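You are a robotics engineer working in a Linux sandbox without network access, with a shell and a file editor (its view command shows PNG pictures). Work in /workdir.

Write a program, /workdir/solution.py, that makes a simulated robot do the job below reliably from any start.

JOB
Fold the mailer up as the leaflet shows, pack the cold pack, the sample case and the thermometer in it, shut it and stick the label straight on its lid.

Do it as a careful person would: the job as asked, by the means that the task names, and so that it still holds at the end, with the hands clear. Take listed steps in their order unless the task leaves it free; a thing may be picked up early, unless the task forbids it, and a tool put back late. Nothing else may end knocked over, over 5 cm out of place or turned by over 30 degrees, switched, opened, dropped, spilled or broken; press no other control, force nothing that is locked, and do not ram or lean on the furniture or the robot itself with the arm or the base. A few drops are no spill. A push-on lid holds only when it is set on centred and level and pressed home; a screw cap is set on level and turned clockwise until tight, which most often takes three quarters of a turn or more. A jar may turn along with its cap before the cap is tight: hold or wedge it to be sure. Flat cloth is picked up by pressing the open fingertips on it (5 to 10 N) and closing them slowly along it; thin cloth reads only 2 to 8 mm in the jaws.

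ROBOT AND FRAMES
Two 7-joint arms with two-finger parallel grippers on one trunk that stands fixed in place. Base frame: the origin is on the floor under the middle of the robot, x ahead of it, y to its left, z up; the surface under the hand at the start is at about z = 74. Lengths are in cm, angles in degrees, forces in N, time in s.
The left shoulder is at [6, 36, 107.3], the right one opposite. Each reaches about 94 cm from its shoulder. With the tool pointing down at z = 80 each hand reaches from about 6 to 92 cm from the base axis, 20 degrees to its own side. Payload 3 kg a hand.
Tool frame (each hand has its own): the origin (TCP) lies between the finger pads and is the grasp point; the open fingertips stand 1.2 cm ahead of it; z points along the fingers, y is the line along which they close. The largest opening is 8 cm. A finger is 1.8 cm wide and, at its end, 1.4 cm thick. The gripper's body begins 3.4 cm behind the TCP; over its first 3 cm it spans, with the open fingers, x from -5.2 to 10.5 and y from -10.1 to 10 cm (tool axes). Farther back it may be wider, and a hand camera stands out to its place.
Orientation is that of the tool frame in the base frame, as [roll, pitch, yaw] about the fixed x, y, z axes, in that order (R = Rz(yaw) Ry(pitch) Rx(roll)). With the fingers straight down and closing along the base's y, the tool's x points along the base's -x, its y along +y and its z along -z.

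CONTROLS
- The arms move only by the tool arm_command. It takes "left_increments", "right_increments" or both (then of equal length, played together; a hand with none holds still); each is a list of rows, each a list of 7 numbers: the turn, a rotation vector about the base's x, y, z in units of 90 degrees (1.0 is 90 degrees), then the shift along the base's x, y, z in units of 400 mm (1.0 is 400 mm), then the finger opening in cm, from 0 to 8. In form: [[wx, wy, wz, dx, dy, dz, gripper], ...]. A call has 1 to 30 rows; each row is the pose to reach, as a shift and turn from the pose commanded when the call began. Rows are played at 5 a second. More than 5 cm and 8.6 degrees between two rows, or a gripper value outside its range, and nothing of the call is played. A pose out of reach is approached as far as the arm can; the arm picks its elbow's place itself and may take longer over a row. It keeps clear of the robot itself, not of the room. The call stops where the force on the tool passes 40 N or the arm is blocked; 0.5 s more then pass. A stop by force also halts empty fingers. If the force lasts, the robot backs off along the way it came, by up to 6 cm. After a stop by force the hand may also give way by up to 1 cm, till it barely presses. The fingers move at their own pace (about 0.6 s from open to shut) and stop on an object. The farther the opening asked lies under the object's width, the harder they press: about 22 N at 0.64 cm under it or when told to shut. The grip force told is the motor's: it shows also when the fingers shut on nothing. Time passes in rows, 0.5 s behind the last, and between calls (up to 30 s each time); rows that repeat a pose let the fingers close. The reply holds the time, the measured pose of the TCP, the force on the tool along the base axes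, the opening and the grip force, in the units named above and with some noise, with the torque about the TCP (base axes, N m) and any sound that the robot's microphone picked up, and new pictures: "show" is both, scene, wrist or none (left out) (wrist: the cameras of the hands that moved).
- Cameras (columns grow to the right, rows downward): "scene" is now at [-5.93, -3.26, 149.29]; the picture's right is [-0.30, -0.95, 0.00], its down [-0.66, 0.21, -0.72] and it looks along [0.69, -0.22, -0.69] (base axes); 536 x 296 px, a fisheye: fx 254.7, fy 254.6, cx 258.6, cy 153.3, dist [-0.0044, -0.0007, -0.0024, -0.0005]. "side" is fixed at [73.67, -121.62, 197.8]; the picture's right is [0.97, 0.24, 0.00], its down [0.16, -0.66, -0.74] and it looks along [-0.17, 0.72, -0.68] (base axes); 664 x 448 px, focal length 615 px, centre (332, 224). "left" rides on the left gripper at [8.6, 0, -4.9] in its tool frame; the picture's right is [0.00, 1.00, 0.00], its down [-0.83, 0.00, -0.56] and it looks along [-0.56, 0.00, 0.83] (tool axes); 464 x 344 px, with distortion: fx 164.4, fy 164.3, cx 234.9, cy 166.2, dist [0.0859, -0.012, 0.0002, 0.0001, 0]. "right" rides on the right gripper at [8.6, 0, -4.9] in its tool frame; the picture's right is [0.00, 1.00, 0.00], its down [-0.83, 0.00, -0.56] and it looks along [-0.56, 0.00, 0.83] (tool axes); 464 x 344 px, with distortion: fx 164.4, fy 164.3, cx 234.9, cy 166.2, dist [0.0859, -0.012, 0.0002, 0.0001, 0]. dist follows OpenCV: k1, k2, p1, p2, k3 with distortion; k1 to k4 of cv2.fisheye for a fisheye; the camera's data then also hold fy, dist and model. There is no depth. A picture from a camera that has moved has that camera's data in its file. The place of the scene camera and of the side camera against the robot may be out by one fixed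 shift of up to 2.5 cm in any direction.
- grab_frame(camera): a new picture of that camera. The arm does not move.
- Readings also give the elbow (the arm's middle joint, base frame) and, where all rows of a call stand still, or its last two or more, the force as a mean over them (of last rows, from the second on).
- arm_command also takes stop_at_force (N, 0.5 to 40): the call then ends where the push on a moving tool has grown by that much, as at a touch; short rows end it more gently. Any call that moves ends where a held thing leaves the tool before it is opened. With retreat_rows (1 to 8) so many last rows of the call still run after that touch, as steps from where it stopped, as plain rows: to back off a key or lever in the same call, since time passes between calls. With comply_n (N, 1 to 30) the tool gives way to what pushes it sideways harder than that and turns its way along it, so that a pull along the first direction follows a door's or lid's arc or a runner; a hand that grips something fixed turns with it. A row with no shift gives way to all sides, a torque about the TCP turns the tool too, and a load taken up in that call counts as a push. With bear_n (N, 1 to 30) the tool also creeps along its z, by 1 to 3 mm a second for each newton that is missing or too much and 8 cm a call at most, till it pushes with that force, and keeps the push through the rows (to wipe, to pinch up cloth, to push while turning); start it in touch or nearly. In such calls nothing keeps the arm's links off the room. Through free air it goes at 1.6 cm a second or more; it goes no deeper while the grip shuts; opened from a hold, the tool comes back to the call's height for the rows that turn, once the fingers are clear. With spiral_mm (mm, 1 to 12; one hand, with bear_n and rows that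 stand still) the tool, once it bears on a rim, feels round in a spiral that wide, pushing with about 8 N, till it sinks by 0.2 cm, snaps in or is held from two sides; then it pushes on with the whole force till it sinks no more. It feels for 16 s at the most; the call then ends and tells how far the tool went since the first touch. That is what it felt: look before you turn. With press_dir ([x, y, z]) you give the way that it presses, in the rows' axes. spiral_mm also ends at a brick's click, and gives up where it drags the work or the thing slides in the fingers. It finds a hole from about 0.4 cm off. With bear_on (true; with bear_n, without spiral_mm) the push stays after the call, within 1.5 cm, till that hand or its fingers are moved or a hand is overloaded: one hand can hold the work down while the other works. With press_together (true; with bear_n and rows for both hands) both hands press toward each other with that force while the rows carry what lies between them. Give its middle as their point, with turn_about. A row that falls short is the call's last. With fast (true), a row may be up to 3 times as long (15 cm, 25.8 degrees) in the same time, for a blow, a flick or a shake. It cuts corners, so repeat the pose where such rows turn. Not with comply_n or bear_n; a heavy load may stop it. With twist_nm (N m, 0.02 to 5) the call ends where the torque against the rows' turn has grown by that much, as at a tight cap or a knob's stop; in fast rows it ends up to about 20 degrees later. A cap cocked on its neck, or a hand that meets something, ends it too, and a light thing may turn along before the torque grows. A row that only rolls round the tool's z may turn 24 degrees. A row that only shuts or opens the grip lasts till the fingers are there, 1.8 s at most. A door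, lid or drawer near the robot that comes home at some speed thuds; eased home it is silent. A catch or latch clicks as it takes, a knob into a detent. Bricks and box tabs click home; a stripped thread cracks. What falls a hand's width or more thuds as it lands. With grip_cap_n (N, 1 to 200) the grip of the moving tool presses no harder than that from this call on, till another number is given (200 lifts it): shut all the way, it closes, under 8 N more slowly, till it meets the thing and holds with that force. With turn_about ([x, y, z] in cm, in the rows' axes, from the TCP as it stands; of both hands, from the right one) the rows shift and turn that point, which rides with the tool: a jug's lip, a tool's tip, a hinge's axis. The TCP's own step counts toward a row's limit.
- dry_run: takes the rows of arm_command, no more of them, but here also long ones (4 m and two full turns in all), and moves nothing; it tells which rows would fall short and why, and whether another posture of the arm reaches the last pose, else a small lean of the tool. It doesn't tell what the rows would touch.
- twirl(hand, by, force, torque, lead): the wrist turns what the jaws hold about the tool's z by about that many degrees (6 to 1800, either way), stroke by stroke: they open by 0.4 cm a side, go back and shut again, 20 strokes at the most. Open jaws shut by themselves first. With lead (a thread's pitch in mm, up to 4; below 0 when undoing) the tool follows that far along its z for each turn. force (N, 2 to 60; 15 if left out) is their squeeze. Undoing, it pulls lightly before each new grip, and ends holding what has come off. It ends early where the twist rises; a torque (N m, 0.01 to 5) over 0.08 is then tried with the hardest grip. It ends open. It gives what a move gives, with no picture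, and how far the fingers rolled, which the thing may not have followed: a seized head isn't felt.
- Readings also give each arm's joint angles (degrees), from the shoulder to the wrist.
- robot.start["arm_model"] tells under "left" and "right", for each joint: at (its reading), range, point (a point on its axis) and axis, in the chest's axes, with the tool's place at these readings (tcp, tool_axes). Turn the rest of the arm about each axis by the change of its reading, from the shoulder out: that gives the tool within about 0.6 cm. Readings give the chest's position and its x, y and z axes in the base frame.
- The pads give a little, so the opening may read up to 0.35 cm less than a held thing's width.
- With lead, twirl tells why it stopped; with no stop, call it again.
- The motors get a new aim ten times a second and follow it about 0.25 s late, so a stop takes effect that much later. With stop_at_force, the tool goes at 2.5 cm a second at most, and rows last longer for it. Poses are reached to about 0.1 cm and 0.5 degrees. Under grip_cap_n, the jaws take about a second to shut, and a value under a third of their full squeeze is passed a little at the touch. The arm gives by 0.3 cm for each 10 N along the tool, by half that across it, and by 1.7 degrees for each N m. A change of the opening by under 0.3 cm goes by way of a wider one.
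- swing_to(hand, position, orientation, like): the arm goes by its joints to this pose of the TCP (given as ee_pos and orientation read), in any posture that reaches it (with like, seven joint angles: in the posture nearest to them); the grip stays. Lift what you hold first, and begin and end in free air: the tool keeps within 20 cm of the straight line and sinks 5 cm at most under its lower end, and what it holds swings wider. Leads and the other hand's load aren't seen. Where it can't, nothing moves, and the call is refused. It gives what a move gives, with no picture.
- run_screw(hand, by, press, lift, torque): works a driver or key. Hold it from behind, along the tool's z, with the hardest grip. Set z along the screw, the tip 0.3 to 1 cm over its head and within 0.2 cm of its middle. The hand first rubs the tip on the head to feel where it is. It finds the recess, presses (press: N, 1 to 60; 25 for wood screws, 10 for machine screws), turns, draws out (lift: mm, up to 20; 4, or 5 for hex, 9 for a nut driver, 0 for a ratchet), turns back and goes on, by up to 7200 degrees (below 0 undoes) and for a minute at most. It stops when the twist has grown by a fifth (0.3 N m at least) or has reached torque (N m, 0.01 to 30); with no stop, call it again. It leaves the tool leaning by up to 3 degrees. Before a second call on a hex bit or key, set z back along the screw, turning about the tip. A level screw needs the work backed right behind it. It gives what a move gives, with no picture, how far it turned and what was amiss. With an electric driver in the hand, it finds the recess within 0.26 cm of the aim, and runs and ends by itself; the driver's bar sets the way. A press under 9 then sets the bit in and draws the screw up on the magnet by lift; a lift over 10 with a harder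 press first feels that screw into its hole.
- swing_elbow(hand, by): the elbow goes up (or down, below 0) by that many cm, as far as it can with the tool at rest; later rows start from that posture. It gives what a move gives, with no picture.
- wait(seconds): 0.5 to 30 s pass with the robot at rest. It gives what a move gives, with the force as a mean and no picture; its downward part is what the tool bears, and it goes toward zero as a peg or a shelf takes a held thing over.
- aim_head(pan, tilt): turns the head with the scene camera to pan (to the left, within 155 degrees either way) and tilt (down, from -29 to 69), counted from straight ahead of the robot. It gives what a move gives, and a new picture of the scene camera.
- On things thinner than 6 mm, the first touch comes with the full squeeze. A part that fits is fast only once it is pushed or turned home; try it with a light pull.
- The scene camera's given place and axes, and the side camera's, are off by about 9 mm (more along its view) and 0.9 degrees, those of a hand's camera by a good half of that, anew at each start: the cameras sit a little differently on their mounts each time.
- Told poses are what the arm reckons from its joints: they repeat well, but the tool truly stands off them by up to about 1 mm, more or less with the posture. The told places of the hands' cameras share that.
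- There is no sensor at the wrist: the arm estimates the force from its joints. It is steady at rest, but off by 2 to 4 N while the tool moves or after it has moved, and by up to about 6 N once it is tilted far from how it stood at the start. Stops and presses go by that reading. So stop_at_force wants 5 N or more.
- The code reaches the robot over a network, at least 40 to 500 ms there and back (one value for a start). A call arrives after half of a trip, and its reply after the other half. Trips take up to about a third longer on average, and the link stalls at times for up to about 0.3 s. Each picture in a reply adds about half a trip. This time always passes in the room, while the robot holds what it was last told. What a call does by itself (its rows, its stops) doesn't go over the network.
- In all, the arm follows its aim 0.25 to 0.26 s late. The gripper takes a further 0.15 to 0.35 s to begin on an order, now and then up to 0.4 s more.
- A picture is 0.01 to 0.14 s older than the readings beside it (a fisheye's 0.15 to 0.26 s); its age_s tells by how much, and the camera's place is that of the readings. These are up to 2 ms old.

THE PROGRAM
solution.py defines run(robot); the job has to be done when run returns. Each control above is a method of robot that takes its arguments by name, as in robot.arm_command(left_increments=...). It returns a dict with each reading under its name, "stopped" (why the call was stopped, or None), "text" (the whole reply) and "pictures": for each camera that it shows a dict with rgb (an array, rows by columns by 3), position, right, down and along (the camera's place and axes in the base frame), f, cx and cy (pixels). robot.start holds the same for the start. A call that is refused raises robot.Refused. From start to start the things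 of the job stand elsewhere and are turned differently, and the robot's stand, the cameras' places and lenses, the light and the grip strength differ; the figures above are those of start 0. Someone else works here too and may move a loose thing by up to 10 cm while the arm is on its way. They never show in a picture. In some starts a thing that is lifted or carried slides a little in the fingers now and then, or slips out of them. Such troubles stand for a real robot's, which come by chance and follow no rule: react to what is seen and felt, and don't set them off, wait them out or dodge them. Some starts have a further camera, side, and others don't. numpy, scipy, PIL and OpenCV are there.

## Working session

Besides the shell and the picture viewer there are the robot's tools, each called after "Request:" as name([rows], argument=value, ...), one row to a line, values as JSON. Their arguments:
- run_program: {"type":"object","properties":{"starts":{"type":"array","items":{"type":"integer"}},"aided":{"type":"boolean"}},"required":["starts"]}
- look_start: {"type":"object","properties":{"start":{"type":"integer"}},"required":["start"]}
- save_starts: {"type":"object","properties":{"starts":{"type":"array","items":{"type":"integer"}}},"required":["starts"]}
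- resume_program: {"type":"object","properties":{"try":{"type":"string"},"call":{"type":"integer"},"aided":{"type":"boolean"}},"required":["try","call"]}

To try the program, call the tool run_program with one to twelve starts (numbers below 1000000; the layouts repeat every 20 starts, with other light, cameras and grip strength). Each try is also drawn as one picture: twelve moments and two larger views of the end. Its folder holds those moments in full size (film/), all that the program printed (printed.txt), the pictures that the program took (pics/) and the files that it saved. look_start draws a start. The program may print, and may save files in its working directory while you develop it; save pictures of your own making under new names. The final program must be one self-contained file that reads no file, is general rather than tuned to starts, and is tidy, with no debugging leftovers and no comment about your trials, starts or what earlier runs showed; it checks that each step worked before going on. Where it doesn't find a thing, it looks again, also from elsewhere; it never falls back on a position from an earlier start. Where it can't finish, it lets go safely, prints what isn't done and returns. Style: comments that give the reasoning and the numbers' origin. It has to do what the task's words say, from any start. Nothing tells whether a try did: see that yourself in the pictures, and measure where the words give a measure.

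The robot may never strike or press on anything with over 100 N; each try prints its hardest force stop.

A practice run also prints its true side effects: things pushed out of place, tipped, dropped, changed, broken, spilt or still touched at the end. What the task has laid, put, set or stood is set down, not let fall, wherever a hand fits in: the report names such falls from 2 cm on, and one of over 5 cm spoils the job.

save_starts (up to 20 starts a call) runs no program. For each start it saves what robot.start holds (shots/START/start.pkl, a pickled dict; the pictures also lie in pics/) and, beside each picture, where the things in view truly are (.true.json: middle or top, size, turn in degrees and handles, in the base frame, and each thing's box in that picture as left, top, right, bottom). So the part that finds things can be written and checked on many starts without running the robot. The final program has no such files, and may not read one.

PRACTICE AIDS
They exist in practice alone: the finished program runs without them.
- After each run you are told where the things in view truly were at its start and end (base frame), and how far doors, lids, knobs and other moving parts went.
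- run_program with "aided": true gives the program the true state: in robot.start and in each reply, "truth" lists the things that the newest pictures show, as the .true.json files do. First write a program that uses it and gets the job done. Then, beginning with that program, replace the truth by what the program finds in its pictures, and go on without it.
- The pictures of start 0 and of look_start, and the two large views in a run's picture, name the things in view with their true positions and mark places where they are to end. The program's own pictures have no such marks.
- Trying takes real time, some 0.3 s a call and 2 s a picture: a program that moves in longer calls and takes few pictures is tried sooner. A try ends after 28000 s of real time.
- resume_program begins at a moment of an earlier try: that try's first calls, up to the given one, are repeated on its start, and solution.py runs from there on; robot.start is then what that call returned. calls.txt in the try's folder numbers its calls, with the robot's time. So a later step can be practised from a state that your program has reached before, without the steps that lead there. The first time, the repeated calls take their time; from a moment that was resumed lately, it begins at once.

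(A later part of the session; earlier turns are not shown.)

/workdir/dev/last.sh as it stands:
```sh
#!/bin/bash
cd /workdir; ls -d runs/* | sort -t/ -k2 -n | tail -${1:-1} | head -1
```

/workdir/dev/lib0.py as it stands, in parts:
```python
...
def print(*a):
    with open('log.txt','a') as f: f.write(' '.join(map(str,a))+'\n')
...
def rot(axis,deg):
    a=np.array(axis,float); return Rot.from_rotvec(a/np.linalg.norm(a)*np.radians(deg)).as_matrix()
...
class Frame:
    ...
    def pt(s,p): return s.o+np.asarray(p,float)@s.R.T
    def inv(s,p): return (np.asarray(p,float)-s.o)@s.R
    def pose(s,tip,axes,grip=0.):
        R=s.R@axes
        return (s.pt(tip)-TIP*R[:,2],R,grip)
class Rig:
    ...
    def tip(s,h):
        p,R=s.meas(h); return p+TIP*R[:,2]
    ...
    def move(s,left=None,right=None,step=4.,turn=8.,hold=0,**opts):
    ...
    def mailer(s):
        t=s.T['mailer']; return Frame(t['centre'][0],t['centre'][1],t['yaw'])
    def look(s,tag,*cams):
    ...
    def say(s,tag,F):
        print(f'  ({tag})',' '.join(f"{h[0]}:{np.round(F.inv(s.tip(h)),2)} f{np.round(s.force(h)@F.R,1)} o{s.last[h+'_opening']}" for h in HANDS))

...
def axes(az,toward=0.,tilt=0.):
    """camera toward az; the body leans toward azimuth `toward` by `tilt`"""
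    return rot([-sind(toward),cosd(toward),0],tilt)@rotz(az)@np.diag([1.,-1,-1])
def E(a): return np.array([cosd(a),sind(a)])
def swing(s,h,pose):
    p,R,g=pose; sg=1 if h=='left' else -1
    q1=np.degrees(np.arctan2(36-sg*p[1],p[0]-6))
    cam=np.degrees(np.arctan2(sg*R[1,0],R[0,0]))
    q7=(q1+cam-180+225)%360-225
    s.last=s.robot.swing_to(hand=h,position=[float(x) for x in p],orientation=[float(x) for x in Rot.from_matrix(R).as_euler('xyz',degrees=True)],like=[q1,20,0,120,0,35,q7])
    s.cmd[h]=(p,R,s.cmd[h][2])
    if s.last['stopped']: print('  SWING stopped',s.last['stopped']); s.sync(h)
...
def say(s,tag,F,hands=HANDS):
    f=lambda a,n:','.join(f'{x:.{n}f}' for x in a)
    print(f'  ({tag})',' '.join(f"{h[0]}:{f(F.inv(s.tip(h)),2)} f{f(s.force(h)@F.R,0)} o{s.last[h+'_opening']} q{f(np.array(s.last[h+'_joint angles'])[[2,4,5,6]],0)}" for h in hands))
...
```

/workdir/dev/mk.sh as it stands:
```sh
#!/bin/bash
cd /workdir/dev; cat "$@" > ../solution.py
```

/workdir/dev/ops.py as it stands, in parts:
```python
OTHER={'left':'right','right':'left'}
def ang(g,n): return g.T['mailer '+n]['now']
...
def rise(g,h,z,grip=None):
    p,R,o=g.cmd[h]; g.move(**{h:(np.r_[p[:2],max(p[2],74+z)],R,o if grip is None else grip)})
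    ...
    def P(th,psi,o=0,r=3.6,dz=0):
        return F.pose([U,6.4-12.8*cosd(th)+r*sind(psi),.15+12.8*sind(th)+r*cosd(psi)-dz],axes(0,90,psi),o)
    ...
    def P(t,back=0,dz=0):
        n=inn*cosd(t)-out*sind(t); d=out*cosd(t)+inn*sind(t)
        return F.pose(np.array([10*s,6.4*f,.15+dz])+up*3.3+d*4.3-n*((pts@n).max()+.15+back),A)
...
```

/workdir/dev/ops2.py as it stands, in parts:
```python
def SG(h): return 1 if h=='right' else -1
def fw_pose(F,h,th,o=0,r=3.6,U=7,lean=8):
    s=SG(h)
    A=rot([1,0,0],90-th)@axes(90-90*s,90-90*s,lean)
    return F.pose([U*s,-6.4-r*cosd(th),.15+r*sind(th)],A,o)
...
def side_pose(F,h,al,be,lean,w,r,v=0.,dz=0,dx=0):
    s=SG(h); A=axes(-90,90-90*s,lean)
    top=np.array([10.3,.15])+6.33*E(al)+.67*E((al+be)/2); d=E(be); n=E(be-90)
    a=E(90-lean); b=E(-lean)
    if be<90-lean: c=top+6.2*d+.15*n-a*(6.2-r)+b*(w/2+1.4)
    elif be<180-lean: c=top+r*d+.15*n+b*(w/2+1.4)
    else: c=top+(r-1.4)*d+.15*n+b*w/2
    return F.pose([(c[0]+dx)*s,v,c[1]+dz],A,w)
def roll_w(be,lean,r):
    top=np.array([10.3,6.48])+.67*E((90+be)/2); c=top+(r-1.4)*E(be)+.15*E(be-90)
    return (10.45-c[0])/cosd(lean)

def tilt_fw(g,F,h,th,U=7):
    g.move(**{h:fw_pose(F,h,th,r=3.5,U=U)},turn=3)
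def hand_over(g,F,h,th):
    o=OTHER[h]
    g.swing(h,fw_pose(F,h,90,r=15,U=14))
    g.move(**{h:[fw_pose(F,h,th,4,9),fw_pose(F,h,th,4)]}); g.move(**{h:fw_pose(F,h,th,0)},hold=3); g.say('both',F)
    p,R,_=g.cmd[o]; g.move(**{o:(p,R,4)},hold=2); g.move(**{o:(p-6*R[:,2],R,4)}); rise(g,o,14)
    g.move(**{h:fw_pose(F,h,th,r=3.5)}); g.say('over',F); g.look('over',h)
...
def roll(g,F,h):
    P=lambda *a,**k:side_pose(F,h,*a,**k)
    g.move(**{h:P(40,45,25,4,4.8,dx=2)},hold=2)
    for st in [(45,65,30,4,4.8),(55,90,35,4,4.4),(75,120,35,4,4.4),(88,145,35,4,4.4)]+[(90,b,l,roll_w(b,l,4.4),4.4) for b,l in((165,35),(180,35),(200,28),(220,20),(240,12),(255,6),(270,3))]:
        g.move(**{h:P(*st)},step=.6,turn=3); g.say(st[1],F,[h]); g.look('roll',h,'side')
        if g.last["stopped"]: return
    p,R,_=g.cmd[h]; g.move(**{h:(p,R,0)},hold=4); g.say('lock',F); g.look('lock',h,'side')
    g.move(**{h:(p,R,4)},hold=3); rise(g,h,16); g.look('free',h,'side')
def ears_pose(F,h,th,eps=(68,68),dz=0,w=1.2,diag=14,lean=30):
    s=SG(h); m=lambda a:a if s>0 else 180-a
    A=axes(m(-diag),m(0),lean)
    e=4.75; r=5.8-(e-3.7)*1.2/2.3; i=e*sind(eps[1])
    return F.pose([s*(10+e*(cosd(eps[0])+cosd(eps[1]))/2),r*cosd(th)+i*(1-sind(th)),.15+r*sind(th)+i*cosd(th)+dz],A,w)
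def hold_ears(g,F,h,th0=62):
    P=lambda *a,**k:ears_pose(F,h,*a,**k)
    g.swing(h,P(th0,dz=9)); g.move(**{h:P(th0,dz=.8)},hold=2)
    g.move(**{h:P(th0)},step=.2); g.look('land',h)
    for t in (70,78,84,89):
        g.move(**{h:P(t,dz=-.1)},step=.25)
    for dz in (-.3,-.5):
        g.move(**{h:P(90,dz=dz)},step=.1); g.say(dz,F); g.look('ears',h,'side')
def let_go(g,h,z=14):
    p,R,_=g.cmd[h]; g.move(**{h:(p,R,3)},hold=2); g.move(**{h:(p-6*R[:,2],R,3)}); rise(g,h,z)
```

```bash
cd /workdir/dev
python3 - <<'E'
s=open('ops2.py').read()
s+='''
def pitched(F,a):
    G=Frame(0,0,F.yaw); G.R=F.R@rot([1,0,0],-a); G.o=F.pt([0,6.4,0])-G.R@[0,6.4,0]; return G
def scoop_pose(F,h,al,be,lean=35,w=8,hh=1.7,v=-4.5,dx=0,dz=0):
    s=SG(h); A=axes(-90,90-90*s,lean)
    top=np.array([10.3,.15])+6.33*E(al)+.67*E((al+be)/2); d=E(be); n=E(be-90); a=E(90-lean); b=E(-lean)
    c=top+6.3*d+.15*n-(a if be<90-lean else d)*hh-b*w/2
    return F.pose([(c[0]+dx)*s,v,c[1]+dz],A,w)
def outer(g,F,h,th=80):
    o=OTHER[h]; P=lambda *a,**k:scoop_pose(F,h,*a,**k)
    g.swing(h,P(0,0,dx=4,dz=14))
    g.move(**{o:[fw_pose(pitched(F,a),o,th) for a in (0,7,14,21)]}); g.look('pitched',o,'side')
    g.move(**{h:[P(0,0,dx=2.6,dz=6,v=-3.8),P(0,0,dx=1,dz=3.3,v=-3.8),P(0,0,dx=-.1,dz=3.3,v=-3.8)]},step=1.5); g.say('under',F)
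    g.move(**{o:[fw_pose(pitched(F,a),o,th,r=r) for a,r in ((14,3.6),(7,3.6),(0,3.5))],h:[P(13,17,v=-4.2),P(13,20,v=-4.4),P(13,24)]},step=.7); g.say('down',F); g.look('down',h)
    for st in [(25,45),(40,65),(55,85),(72,108),(86,125)]:
        g.move(**{h:P(*st,hh=2.2)},step=1); g.say(st,F,[h]); g.look('ow',h)
    g.move(**{h:[P(60,90),P(45,60),P(35,40),P(35,40,dx=3)]}); g.look('rest',h,'side')
'''
s=s.replace("""        if g.last["stopped"]: return""","""        if g.last["stopped"] or ang(g,h+' outer wall')<20: return""")
open('ops2.py','w').write(s)
E
grep -n -B3 swing ../runs/030_start14/calls.txt | tail -n +20 | grep -E " 1[34][0-9]\."
cat > e12.py <<'E'
def run(robot):
    g=Rig(robot); g.look('start','left'); tilt_fw(g,g.mailer(),'left',80)
    outer(g,g.mailer(),'right'); rise(g,'right',16)
    if ang(g,'right outer wall')<20: return
    hand_over(g,g.mailer(),'right',80)
    tilt_fw(g,g.mailer(),'right',90); g.look('tilt','right','side')
    hold_ears(g,g.mailer(),'left',58)
    let_go(g,'right',16); g.say('alone',g.mailer()); g.look('alone','right','side')
    F=g.mailer(); g.swing('right',side_pose(F,'right',40,45,25,4,4.8,dx=3,dz=7))
    roll(g,F,'right')
    rise(g,'left',14); g.look('end','left','side')
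E
./mk.sh lib0.py ops.py ops2.py e12.py
```

```text
88-88 139.7 s arm_command
89-89 140.0 s grab_frame
90-90 140.3 s grab_frame
91:91 142.8 s swing_to
```

Request:
resume_program(try="030_start14", call=90, aided=true)

```text
start 14: the program ran to its end; ended at 227 s after 82 calls; force stops 0; side effects: send box right side is still touched; send box right inner is still touched; picture: runs/031_start14/film.png
truly, at the start (base frame, cm): mailer middle [47.9, 1.3, 74.1], turned -91.0 degrees; cold pack middle [53.4, 35.4, 74.9], turned -168.0 degrees; mailer inside top [48.3, 1.3, 74.3], turned -91.0 degrees; sample case middle [60.3, 22.5, 75.0], turned -105.0 degrees; thermometer middle [62.5, 43.3, 74.8], turned 110.0 degrees; label middle [47.3, -37.3, 81.5], turned -74.0 degrees; mailer left inner wall middle [48.4, 21.7, 74.1], turned to 0.0 degrees (shut 90.0, open 0.0); mailer right back ear middle [57.0, -11.8, 74.1], turned to 0.0 degrees (shut 90.0, open 0.0); mailer left wall top middle [48.3, 18.3, 74.1], turned to 0.0 degrees (shut 90.0, open 0.0); mailer right outer wall middle [47.5, -12.2, 74.1], turned to 0.0 degrees (shut 90.0, open 0.0); mailer right wall top middle [47.4, -15.7, 74.1], turned to 0.0 degrees (shut 90.0, open 0.0); mailer right lid wing middle [66.7, -10.7, 74.1], turned to 0.0 degrees (shut 90.0, open 0.0); mailer right inner wall middle [47.4, -19.1, 74.1], turned to 0.0 degrees (shut 90.0, open 0.0); mailer back wall middle [57.4, 1.1, 74.1], turned to -0.0 degrees (shut 90.0, open 0.0); mailer left outer wall middle [48.2, 14.8, 74.1], turned to 0.0 degrees (shut 90.0, open 0.0); mailer lid middle [66.8, 0.8, 74.1], turned to -0.0 degrees (shut 90.0, open 0.0)
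truly, at the end (base frame, cm): mailer middle [48.6, 6.6, 74.1], turned -91.0 degrees; cold pack middle [53.4, 35.5, 74.9], turned -168.0 degrees; mailer inside top [49.0, 6.6, 74.3], turned -91.0 degrees; sample case middle [64.4, 22.6, 75.0], turned -92.0 degrees; thermometer middle [62.5, 43.3, 74.8], turned 110.0 degrees; label middle [47.3, -37.3, 81.5], turned -74.0 degrees; mailer right wall top middle [48.4, -3.3, 80.4], turned to 98.7 degrees (shut 90.0, open 0.0); mailer right outer wall middle [48.4, -3.7, 77.3], turned to 90.3 degrees (shut 90.0, open 0.0); mailer right inner wall middle [48.5, -0.3, 78.9], turned to 18.4 degrees (shut 90.0, open 0.0); mailer right back ear middle [51.9, -3.5, 77.1], turned to 89.9 degrees (shut 90.0, open 0.0); mailer right front ear middle [44.9, -3.3, 77.1], turned to 89.9 degrees (shut 90.0, open 0.0); mailer left lid wing middle [55.1, 18.0, 86.8], turned to -0.7 degrees (shut 90.0, open 0.0); mailer right lid wing middle [54.6, -5.1, 86.8], turned to -1.2 degrees (shut 90.0, open 0.0); mailer left front ear middle [45.2, 17.7, 77.1], turned to 68.4 degrees (shut 90.0, open 0.0); mailer back wall middle [55.0, 6.5, 77.3], turned to 91.1 degrees (shut 90.0, open 0.0); mailer left back ear middle [52.6, 17.7, 77.1], turned to 65.8 degrees (shut 90.0, open 0.0)
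truly, parts that move: mailer left inner wall turns from 90 (shut) to 0 (open) degrees: 0 at the start, 0 to 0 on the way, -0 at the end; mailer right back ear turns from 90 (shut) to 0 (open) degrees: 0 at the start, 0 to 164.9 on the way, 89.9 at the end; mailer left wall top turns from 90 (shut) to 0 (open) degrees: 0 at the start, -0.1 to 0 on the way, -0.1 at the end; mailer right outer wall turns from 90 (shut) to 0 (open) degrees: 0 at the start, 0 to 93 on the way, 90.3 at the end; mailer right wall top turns from 90 (shut) to 0 (open) degrees: 0 at the start, 0 to 98.9 on the way, 98.7 at the end; mailer right lid wing turns from 90 (shut) to 0 (open) degrees: 0 at the start, -1.2 to 0.1 on the way, -1.2 at the end; mailer right inner wall turns from 90 (shut) to 0 (open) degrees: 0 at the start, 0 to 19.6 on the way, 18.4 at the end; mailer back wall turns from 90 (shut) to 0 (open) degrees: -0 at the start, -0 to 91.1 on the way, 91.1 at the end
```

```bash
cd /workdir; cat $(dev/last.sh)/log.txt | sed 's/ [LR]LW=-0.[67]//g; s/ t=[0-9.]*//; s/ LOW=0.7//'
```

```text
[start] M [48.5, 6.6, 74.2] -90.0 0 BW=50.3 FW=69.6 LBE=67.4 LFE=68.3 RBE=87.6 RFE=88.9
[pitched] M [49.0, 6.6, 76.4] -90.0 20 BW=52.0 FW=80.5 LBE=67.4 LFE=68.3 RBE=87.6 RFE=88.9
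  (under) l:-7.04,-4.80,8.19 f0,1,1 o0.26 q47,-2,30,-63 r:19.25,-3.86,4.18 f-0,-1,-1 o7.95 q-19,92,37,-57
  (down) l:-7.04,-6.99,3.69 f-2,0,7 o0.26 q-2,-25,-8,-40 r:18.70,-4.44,5.12 f-2,0,-1 o7.99 q-18,91,36,-56
[down] M [48.6, 6.7, 74.1] -89.0 0 BW=53.0 FW=79.6 LBE=67.4 LFE=68.3 RBE=87.6 RFE=88.9 RIW=5.8 ROW=11.9 RWT=6.5
  ((25, 45)) r:16.76,-4.49,8.12 f3,0,1 o7.99 q-18,87,33,-49
[ow] M [48.6, 6.8, 74.1] -89.0 0 FW=79.5 LBE=67.4 LFE=68.3 RBE=87.5 RFE=88.9 RIW=14.2 ROW=18.2 RWT=16.4
  ((40, 65)) r:14.14,-4.53,10.71 f-1,1,-1 o7.99 q-16,83,32,-42
[ow] M [48.6, 6.8, 74.2] -89.0 0 FW=79.5 LBE=67.4 LFE=68.3 LOW=0.6 RBE=87.5 RFE=88.9 RIW=7.5 ROW=41.4 RWT=12.7
  ((55, 85)) r:11.39,-4.45,12.32 f-1,-0,0 o7.99 q-15,81,30,-36
[ow] M [48.6, 6.7, 74.1] -90.0 0 FW=79.5 LBE=67.4 LFE=68.3 LOW=0.6 RBE=87.5 RFE=88.9 RIW=6.3 ROW=59.5 RWT=11.4
  ((72, 108)) r:7.83,-4.47,13.08 f0,-1,-0 o7.99 q-13,80,29,-32
[ow] M [48.6, 6.7, 74.2] -90.0 0 BW=53.2 FW=79.6 LBE=67.4 LFE=68.3 LOW=0.6 RBE=87.5 RFE=88.9 RIW=5.7 ROW=79.8 RWT=10.7
  ((86, 125)) r:5.08,-4.54,12.87 f1,-1,0 o7.99 q-11,81,27,-30
[ow] M [48.6, 6.7, 74.2] -90.0 0 BW=53.3 FW=79.6 LBE=67.4 LFE=68.3 LOW=0.6 RBE=96.2 RFE=106.4 RIW=7.7 ROW=93.0 RWT=13.6
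[rest] M [48.5, 6.6, 74.2] -90.0 0 FW=79.7 LBE=67.4 LFE=68.3 LOW=0.6 RBE=87.6 RFE=89.0 RIW=1.4 ROW=44.0 RWT=5.4
  (both) l:-7.01,-7.01,3.69 f1,0,5 o0.26 q-2,-25,-8,-40 r:6.98,-7.06,3.74 f-0,-1,2 o0.26 q-4,7,-0,-50
  (over) l:-7.86,-8.01,12.72 f-0,1,0 o3.99 q51,27,10,-79 r:7.00,-6.97,3.71 f-1,-0,2 o0.26 q-5,6,-0,-50
[over] M [48.6, 6.6, 74.2] -90.0 0 BW=56.0 FW=79.5 LBE=67.3 LFE=68.3 RBE=87.6 RFE=89.0 RIW=1.3 ROW=43.4 RWT=5.4
[tilt] M [48.6, 6.7, 74.2] -90.0 0 BW=56.3 FW=89.5 LBE=67.3 LFE=68.3 RBE=87.6 RFE=89.0 RIW=1.3 ROW=43.3 RWT=5.4
[land] M [48.6, 6.7, 74.1] -90.0 0 FW=89.5 LBE=65.8 LFE=68.3 RFE=88.9 ROW=43.3 RWT=5.4
  (-0.3) l:-11.85,0.05,5.32 f-3,2,8 o1.16 q44,50,16,-112 r:7.10,-6.39,3.78 f1,-0,3 o0.26 q9,11,12,-57
[ears] M [48.6, 6.6, 74.1] -90.0 0 FW=89.9 LBE=66.8 LFE=67.0 RBE=87.5 RFE=88.9 ROW=43.2 RWT=5.4
  (-0.5) l:-11.88,0.08,5.26 f-2,-1,14 o1.16 q44,50,16,-112 r:7.09,-6.38,3.78 f-1,1,3 o0.26 q9,11,13,-57
[ears] M [48.6, 6.6, 74.1] -90.0 0 FW=90.5 LBE=65.7 LFE=66.1 RBE=87.5 RFE=88.9 ROW=43.2 RWT=5.4
  (alone) l:-12.02,0.07,5.22 f-4,2,11 o1.12 q44,50,16,-112 r:7.87,-6.42,14.76 f-1,0,0 o2.97 q10,11,28,-56
[alone] M [48.6, 6.6, 74.2] -90.0 0 BW=91.0 FW=90.8 LBE=65.5 LFE=65.9 RFE=88.9 RIW=1.3
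  (65) r:20.31,-0.01,7.78 f-1,-0,1 o3.99 q47,50,16,-28
[roll] M [48.6, 6.6, 74.2] -90.0 0 LBE=65.5 LFE=66.0 RIW=1.3 ROW=50.5 RWT=5.4
  (90) r:17.10,-0.02,8.46 f-1,-0,-0 o3.96 q52,56,15,-33
[roll] M [48.6, 6.6, 74.2] -90.0 0 LBE=65.3 LFE=65.9 RIW=1.4 ROW=66.2 RWT=5.5
  (120) r:12.59,-0.02,8.89 f-1,-0,-0 o3.96 q51,55,12,-28
[roll] M [48.6, 6.5, 74.3] -90.0 1 LBE=65.3 LFE=65.9 LOW=0.9 RBE=89.6 RFE=89.6 RIW=2.2 ROW=89.9 RWT=7.1
  (145) r:9.63,0.03,7.84 f1,-1,2 o3.93 q50,54,9,-26
[roll] M [48.6, 6.5, 74.5] -90.0 2 LBE=65.8 LFE=66.5 LOW=2.0 RBE=90.0 RFE=90.1 RIW=11.6 ROW=90.4 RWT=41.2
  (165) r:8.79,-0.00,6.80 f-1,-0,4 o4.19 q48,54,8,-25
[roll] M [48.6, 6.5, 74.1] -90.0 0 LBE=65.0 LFE=66.0 RBE=90.0 RFE=90.0 RIW=10.4 RLW=-1.1 ROW=90.4 RWT=58.7
  (180) r:8.64,0.03,5.85 f0,-1,-0 o4.55 q48,54,6,-26
[roll] M [48.6, 6.5, 74.1] -90.0 0 LBE=65.1 LFE=66.2 RBE=89.9 RFE=89.9 RIW=9.4 RLW=-1.2 ROW=90.4 RWT=73.6
  (200) r:8.75,0.01,5.01 f1,-1,1 o4.16 q36,47,8,-15
[roll] M [48.6, 6.6, 74.2] -90.0 0 LBE=65.5 LFE=66.5 LOW=0.6 RBE=89.5 RFE=89.5 RIW=9.1 ROW=88.6 RWT=94.5
   RESYNC right 0.33 stopped in row 3 (right hand): the held thing left the tool; the commanded pose is now the measured one
  (220) r:8.78,-0.06,4.73 f-2,0,2 o3.27 q27,41,10,-6
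[roll] M [48.5, 6.7, 74.1] -91.0 0 LBE=65.8 LFE=68.4 RBE=89.9 RFE=90.1 RIW=16.1 ROW=90.3 RWT=98.6
[end] M [48.6, 6.6, 74.1] -91.0 0 BW=91.1 LBE=65.8 LFE=68.4 RBE=89.9 RFE=89.9 RIW=18.4 RLW=-1.2 ROW=90.3 RWT=98.7
```

```bash
cd /workdir/dev; tail -1 ../runs/031_start14/calls.txt; cat > e13.py <<'E'
def run(robot):
    g=Rig(robot); g.look('start','right'); F=g.mailer(); h='right'
    P=lambda *a,**k:side_pose(F,h,*a,**k)
    for st in [(90,b,l,roll_w(b,l,4.4),4.4) for b,l in((220,20),(240,12),(255,6),(270,0))]:
        for k in range(3):
            g.move(**{h:P(*st)},step=.6,turn=3)
            if not g.last['stopped']: break
        g.say(st[1],F,[h]); print(g.last['right_grip_force']); g.look('roll',h,'side')
    p,R,_=g.cmd[h]; g.move(**{h:(p,R,0)},hold=4); g.say('lock',F); g.look('lock',h,'side')
    g.move(**{h:(p,R,4)},hold=3); rise(g,h,16); g.look('free',h,'side')
E
./mk.sh lib0.py ops.py ops2.py e13.py
```

```text
172 227.2 s grab_frame
```

Request:
resume_program(try="031_start14", call=172, aided=true)

```text
start 14: the program ran to its end; ended at 243 s after 20 calls; force stops 0; side effects: none; picture: runs/032_start14/film.png
truly, at the start (base frame, cm): mailer middle [47.9, 1.3, 74.1], turned -91.0 degrees; cold pack middle [53.4, 35.4, 74.9], turned -168.0 degrees; mailer inside top [48.3, 1.3, 74.3], turned -91.0 degrees; sample case middle [60.3, 22.5, 75.0], turned -105.0 degrees; thermometer middle [62.5, 43.3, 74.8], turned 110.0 degrees; label middle [47.3, -37.3, 81.5], turned -74.0 degrees; mailer left inner wall middle [48.4, 21.7, 74.1], turned to 0.0 degrees (shut 90.0, open 0.0); mailer right back ear middle [57.0, -11.8, 74.1], turned to 0.0 degrees (shut 90.0, open 0.0); mailer left wall top middle [48.3, 18.3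, 74.1], turned to 0.0 degrees (shut 90.0, open 0.0); mailer right outer wall middle [47.5, -12.2, 74.1], turned to 0.0 degrees (shut 90.0, open 0.0); mailer right wall top middle [47.4, -15.7, 74.1], turned to 0.0 degrees (shut 90.0, open 0.0); mailer right lid wing middle [66.7, -10.7, 74.1], turned to 0.0 degrees (shut 90.0, open 0.0); mailer right inner wall middle [47.4, -19.1, 74.1], turned to 0.0 degrees (shut 90.0, open 0.0); mailer back wall middle [57.4, 1.1, 74.1], turned to -0.0 degrees (shut 90.0, open 0.0); mailer left outer wall middle [48.2, 14.8, 74.1], turned to 0.0 degrees (shut 90.0, open 0.0); mailer lid middle [66.8, 0.8, 74.1], turned to -0.0 degrees (shut 90.0, open 0.0)
truly, at the end (base frame, cm): mailer middle [47.6, 7.0, 74.1], turned -89.0 degrees; cold pack middle [53.4, 35.5, 74.9], turned -168.0 degrees; mailer inside top [48.0, 7.0, 74.3], turned -89.0 degrees; sample case middle [64.4, 22.6, 75.0], turned -92.0 degrees; thermometer middle [62.5, 43.3, 74.8], turned 110.0 degrees; label middle [47.3, -37.3, 81.5], turned -74.0 degrees; mailer right inner wall middle [47.7, -4.7, 81.5], turned to 37.1 degrees (shut 90.0, open 0.0); mailer left back ear middle [52.8, 18.2, 78.0], turned to 65.8 degrees (shut 90.0, open 0.0); mailer left lid wing middle [59.4, 18.6, 85.5], turned to -0.6 degrees (shut 90.0, open 0.0); mailer right wall top middle [47.7, -7.3, 79.4], turned to 55.9 degrees (shut 90.0, open 0.0); mailer right lid wing middle [59.7, -4.5, 85.5], turned to -1.2 degrees (shut 90.0, open 0.0); mailer left front ear middle [41.3, 17.9, 78.2], turned to 68.1 degrees (shut 90.0, open 0.0); mailer right back ear middle [52.8, -3.1, 78.1], turned to 87.7 degrees (shut 90.0, open 0.0); mailer right front ear middle [41.7, -3.3, 78.3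], turned to 86.8 degrees (shut 90.0, open 0.0); mailer right outer wall middle [47.7, -5.4, 76.6], turned to 50.7 degrees (shut 90.0, open 0.0); mailer left outer wall middle [47.4, 20.5, 74.2], turned to 0.3 degrees (shut 90.0, open 0.0)
truly, parts that move: mailer left inner wall turns from 90 (shut) to 0 (open) degrees: 0 at the start, 0 to 0 on the way, -0 at the end; mailer right back ear turns from 90 (shut) to 0 (open) degrees: 0 at the start, 0 to 96.3 on the way, 87.7 at the end; mailer left wall top turns from 90 (shut) to 0 (open) degrees: 0 at the start, -0.1 to 1.1 on the way, 1.1 at the end; mailer right outer wall turns from 90 (shut) to 0 (open) degrees: 0 at the start, 0 to 93 on the way, 50.7 at the end; mailer right wall top turns from 90 (shut) to 0 (open) degrees: 0 at the start, 0 to 99.3 on the way, 55.9 at the end; mailer right lid wing turns from 90 (shut) to 0 (open) degrees: 0 at the start, -1.2 to 0 on the way, -1.2 at the end; mailer right inner wall turns from 90 (shut) to 0 (open) degrees: 0 at the start, 0 to 62.6 on the way, 37.1 at the end; mailer back wall turns from 90 (shut) to 0 (open) degrees: -0 at the start, -0 to 91.1 on the way, 64.4 at the end
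```

```bash
cd /workdir; cat $(dev/last.sh)/log.txt | sed 's/ [LR]LW=-0.[67]//g; s/ t=[0-9.]*//; s/ LOW=0.7//'
```

```text
[start] M [48.6, 6.6, 74.1] -91.0 0 BW=91.1 LBE=65.8 LFE=68.4 RBE=89.9 RFE=89.9 RIW=18.4 RLW=-1.2 ROW=90.3 RWT=98.7
  (220) r:8.83,0.11,4.53 f-2,2,3 o3.37 q22,37,10,0
1.2
[roll] M [48.6, 6.6, 74.1] -91.0 0 BW=91.1 LBE=65.8 LFE=68.4 RBE=90.0 RFE=90.0 RIW=22.0 RLW=-1.2 ROW=90.4 RWT=99.2
  (240) r:9.20,0.00,3.90 f-2,-1,4 o2.51 q7,25,15,14
1.3
[roll] M [48.5, 6.6, 74.1] -91.0 0 BW=91.0 FW=90.2 LBE=65.8 LFE=68.4 RBE=89.9 RFE=89.9 RIW=47.1 RLW=-1.2 ROW=90.3 RWT=99.0
  (255) r:9.49,0.01,3.79 f-1,-0,7 o1.85 q-2,17,19,23
3.8
[roll] M [48.4, 6.7, 74.1] -91.0 0 BW=90.9 FW=85.8 LBE=65.8 LFE=68.3 RBE=89.6 RFE=89.6 RIW=62.0 RLW=-1.2 ROW=89.7 RWT=98.1
  (270) r:9.79,0.05,3.82 f-1,0,8 o1.78 q-7,11,23,30
29.7
[roll] M [48.5, 6.4, 74.1] -91.0 0 BW=90.8 FW=85.9 LBE=65.8 LFE=68.3 RBE=89.6 RFE=89.5 RIW=62.2 RLW=-1.2 ROW=89.6 RWT=98.1
  (lock) l:-12.00,-0.16,12.85 f-2,2,-1 o1.19 q48,52,30,-106 r:9.80,0.05,3.82 f-2,-0,9 o1.78 q-7,11,23,30
[lock] M [48.5, 6.4, 74.1] -91.0 0 BW=90.7 FW=85.9 LBE=65.8 LFE=68.3 RBE=89.6 RFE=89.5 RIW=62.6 RLW=-1.2 ROW=89.5 RWT=98.0
[free] M [47.6, 7.0, 74.1] -89.0 0 LBE=65.8 LFE=68.1 LWT=1.1 L=-0.7 RBE=87.7 RFE=86.8 RIW=37.1 RLW=-1.2 ROW=50.7 RWT=55.9
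```

```bash
cd /workdir/dev
cat > e13.py <<'E'
def go(g,h,pose,**k):
    for i in range(3):
        g.move(**{h:pose},**k)
        if 'left the tool' not in str(g.last['stopped']): break
def run(robot):
    g=Rig(robot); g.look('start','right'); F=g.mailer(); h='right'
    P=lambda *a,**k:side_pose(F,h,*a,**k)
    for st in [(90,b,l,roll_w(b,l,r),r) for b,l,r in((215,12,5),(225,4,5.5),(238,0,5.7))]:
        go(g,h,P(*st),step=.6,turn=3)
        g.say(st[1],F,[h]); g.look('roll',h,'side')
    g.move(left=ears_pose(F,'left',90,dz=1)); g.move(left=ears_pose(F,'left',90,dz=-.4),step=.2)
    z=F.inv(g.tip(h))[2]
    for w,u in ((2.3,9.3),(0,9.5)):
        go(g,h,F.pose([u,0,z],axes(-90),w),hold=3); g.say(w,F); g.look('close',h,'side')
    for lean in (4,8,12,6,0,-4,0):
        w=g.last['right_opening']
        go(g,h,F.pose([10.45-w/2,0,z+.1],axes(-90,0,lean),0),turn=1,hold=1); g.say(lean,F); g.look('lean',h,'side')
    p,R,_=g.cmd[h]
    g.move(**{h:(p,R,2.5)},hold=3); g.look('free',h,'side')
E
./mk.sh lib0.py ops.py ops2.py e13.py
```

```text
(no output)
```

Request:
resume_program(try="031_start14", call=172, aided=true)

```text
start 14: the program ran to its end; ended at 265 s after 42 calls; force stops 0; side effects: send box left front ear is still touched; send box left back ear is still touched; picture: runs/033_start14/film.png
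truly, at the start (base frame, cm): mailer middle [47.9, 1.3, 74.1], turned -91.0 degrees; cold pack middle [53.4, 35.4, 74.9], turned -168.0 degrees; mailer inside top [48.3, 1.3, 74.3], turned -91.0 degrees; sample case middle [60.3, 22.5, 75.0], turned -105.0 degrees; thermometer middle [62.5, 43.3, 74.8], turned 110.0 degrees; label middle [47.3, -37.3, 81.5], turned -74.0 degrees; mailer left inner wall middle [48.4, 21.7, 74.1], turned to 0.0 degrees (shut 90.0, open 0.0); mailer right back ear middle [57.0, -11.8, 74.1], turned to 0.0 degrees (shut 90.0, open 0.0); mailer left wall top middle [48.3, 18.3, 74.1], turned to 0.0 degrees (shut 90.0, open 0.0); mailer right outer wall middle [47.5, -12.2, 74.1], turned to 0.0 degrees (shut 90.0, open 0.0); mailer right wall top middle [47.4, -15.7, 74.1], turned to 0.0 degrees (shut 90.0, open 0.0); mailer right lid wing middle [66.7, -10.7, 74.1], turned to 0.0 degrees (shut 90.0, open 0.0); mailer right inner wall middle [47.4, -19.1, 74.1], turned to 0.0 degrees (shut 90.0, open 0.0); mailer back wall middle [57.4, 1.1, 74.1], turned to -0.0 degrees (shut 90.0, open 0.0); mailer left outer wall middle [48.2, 14.8, 74.1], turned to 0.0 degrees (shut 90.0, open 0.0); mailer lid middle [66.8, 0.8, 74.1], turned to -0.0 degrees (shut 90.0, open 0.0)
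truly, at the end (base frame, cm): mailer middle [48.6, 6.5, 74.2], turned -91.0 degrees; cold pack middle [53.4, 35.5, 74.9], turned -168.0 degrees; mailer inside top [49.0, 6.5, 74.4], turned -91.0 degrees; sample case middle [64.4, 22.6, 75.0], turned -92.0 degrees; label middle [47.3, -37.3, 81.5], turned -74.0 degrees; mailer right inner wall middle [48.3, -3.1, 77.6], turned to 99.1 degrees (shut 90.0, open 0.0); mailer right outer wall middle [48.3, -3.8, 77.5], turned to 89.6 degrees (shut 90.0, open 0.0); mailer right wall top middle [48.3, -3.5, 80.7], turned to 80.2 degrees (shut 90.0, open 0.0); mailer right back ear middle [51.9, -3.6, 77.4], turned to 89.6 degrees (shut 90.0, open 0.0); mailer right front ear middle [44.7, -3.4, 77.5], turned to 89.6 degrees (shut 90.0, open 0.0); mailer left back ear middle [52.8, 17.7, 77.2], turned to 63.1 degrees (shut 90.0, open 0.0); mailer left front ear middle [45.0, 17.8, 77.3], turned to 66.0 degrees (shut 90.0, open 0.0); mailer left outer wall middle [48.9, 20.0, 74.2], turned to 1.2 degrees (shut 90.0, open 0.0); mailer left wall top middle [49.0, 23.5, 74.2], turned to 0.2 degrees (shut 90.0, open 0.0); mailer left lid wing middle [55.7, 18.0, 86.8], turned to -0.7 degrees (shut 90.0, open 0.0); mailer left inner wall middle [49.1, 26.9, 74.3], turned to 0.2 degrees (shut 90.0, open 0.0)
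truly, parts that move: mailer left inner wall turns from 90 (shut) to 0 (open) degrees: 0 at the start, 0 to 0.2 on the way, 0.2 at the end; mailer right back ear turns from 90 (shut) to 0 (open) degrees: 0 at the start, 0 to 90 on the way, 89.6 at the end; mailer left wall top turns from 90 (shut) to 0 (open) degrees: 0 at the start, 0 to 0.2 on the way, 0.2 at the end; mailer right outer wall turns from 90 (shut) to 0 (open) degrees: 0 at the start, 0 to 90.4 on the way, 89.6 at the end; mailer right wall top turns from 90 (shut) to 0 (open) degrees: 0 at the start, 0 to 99.1 on the way, 80.2 at the end; mailer right lid wing turns from 90 (shut) to 0 (open) degrees: 0 at the start, -1.2 to 0 on the way, -1.2 at the end; mailer right inner wall turns from 90 (shut) to 0 (open) degrees: 0 at the start, 0 to 114.7 on the way, 99.1 at the end; mailer back wall turns from 90 (shut) to 0 (open) degrees: -0 at the start, -0 to 91.1 on the way, 85.9 at the end
```

```bash
cd /workdir; cat $(dev/last.sh)/log.txt | sed 's/ [LR]LW=-[01].[0-9]//g; s/ t=[0-9.]*//; s/ LOW=0.7//; s/ L[BF]E=[0-9.]*//g'
```

```text
[start] M [48.6, 6.6, 74.1] -91.0 0 BW=91.1 RBE=89.9 RFE=89.9 RIW=18.4 ROW=90.3 RWT=98.7
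  (215) r:8.48,0.01,4.51 f1,-0,4 o3.89 q7,24,16,16
[roll] M [48.6, 6.7, 74.1] -91.0 0 BW=85.9 FW=85.8 RBE=89.9 RFE=89.9 RIW=20.7 ROW=90.3 RWT=98.2
  (225) r:8.45,-0.02,3.89 f-1,-1,5 o3.83 q-4,14,22,28
[roll] M [48.5, 6.7, 74.1] -91.0 0 BW=86.0 FW=85.9 RBE=89.9 RFE=89.9 RIW=31.5 ROW=90.3 RWT=98.7
  (238) r:8.83,-0.01,3.09 f-1,-1,3 o3.23 q-8,10,24,32
[roll] M [48.5, 6.6, 74.1] -91.0 0 BW=85.9 FW=85.9 RBE=89.8 RFE=89.8 RIW=47.2 ROW=90.2 RWT=98.3
  (2.3) l:-11.96,0.12,5.34 f-4,-2,12 o1.09 q44,48,16,-111 r:9.32,-0.03,3.00 f3,-1,2 o2.38 q-8,10,23,32
[close] M [48.5, 6.5, 74.2] -91.0 0 LOW=0.6 RBE=89.9 RFE=89.9 RIW=59.0 ROW=90.3 RWT=99.1
  (0) l:-11.99,0.10,5.33 f-4,-1,12 o1.09 q44,48,16,-111 r:9.52,-0.01,3.08 f3,-3,3 o1.95 q-7,10,23,31
[close] M [48.5, 6.5, 74.2] -91.0 0 RBE=89.6 RFE=89.6 RIW=73.9 ROW=90.0 RWT=89.1
  (4) l:-12.02,0.12,5.34 f-6,-1,10 o1.06 q44,48,16,-111 r:9.74,-0.00,3.15 f8,-0,1 o1.29 q-4,14,20,27
[lean] M [48.5, 6.6, 74.2] -92.0 0 RBE=90.0 RFE=90.0 RIW=101.8 ROW=90.4 RWT=71.0
  (8) l:-11.99,0.14,5.37 f-5,1,12 o1.09 q44,48,16,-111 r:9.86,-0.03,3.08 f1,-1,1 o1.09 q1,18,17,22
[lean] M [48.6, 6.6, 74.2] -92.0 0 RBE=89.6 RFE=89.6 RIW=109.8 ROW=89.9 RWT=70.2
  (12) l:-11.93,0.15,5.38 f-4,1,12 o1.12 q44,48,16,-111 r:9.93,-0.06,3.08 f-1,1,0 o1.19 q7,23,14,16
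[lean] M [48.5, 6.5, 74.2] -92.0 0 RBE=89.7 RFE=89.7 RIW=114.7 ROW=90.1 RWT=65.1
  (6) l:-11.99,0.13,5.32 f-5,1,11 o1.09 q44,48,16,-111 r:9.98,-0.01,3.15 f3,1,0 o1.06 q-2,16,18,25
[lean] M [48.6, 6.5, 74.2] -92.0 0 RBE=89.6 RFE=89.6 RIW=105.9 ROW=89.8 RWT=74.3
   TEXT ['heard: click, click']
  (0) l:-12.00,0.13,5.32 f-6,1,11 o1.09 q44,48,16,-111 r:10.00,0.05,3.14 f5,-1,1 o0.92 q-8,10,23,32
[lean] M [48.6, 6.5, 74.2] -91.0 0 RBE=89.8 RFE=89.9 RIW=100.1 ROW=90.3 RWT=80.2
  (-4) l:-12.03,0.13,5.29 f-8,-0,10 o1.06 q44,48,16,-111 r:10.04,0.03,3.33 f4,-1,3 o0.92 q-11,6,27,36
[lean] M [48.6, 6.5, 74.3] -91.0 1 LOW=1.2 RBE=90.0 RFE=90.0 RIW=100.1 ROW=90.4 RWT=80.2
  (0) l:-12.00,0.13,5.32 f-5,-0,10 o1.09 q44,48,16,-111 r:10.05,0.02,3.16 f3,-0,0 o0.92 q-8,9,23,32
[lean] M [48.6, 6.5, 74.3] -91.0 1 LOW=1.2 RBE=89.6 RFE=89.6 RIW=100.2 ROW=89.7 RWT=80.1
[free] M [48.6, 6.5, 74.2] -91.0 1 LOW=1.2 RBE=89.6 RFE=89.6 RIW=99.1 ROW=89.6 RWT=80.2
```

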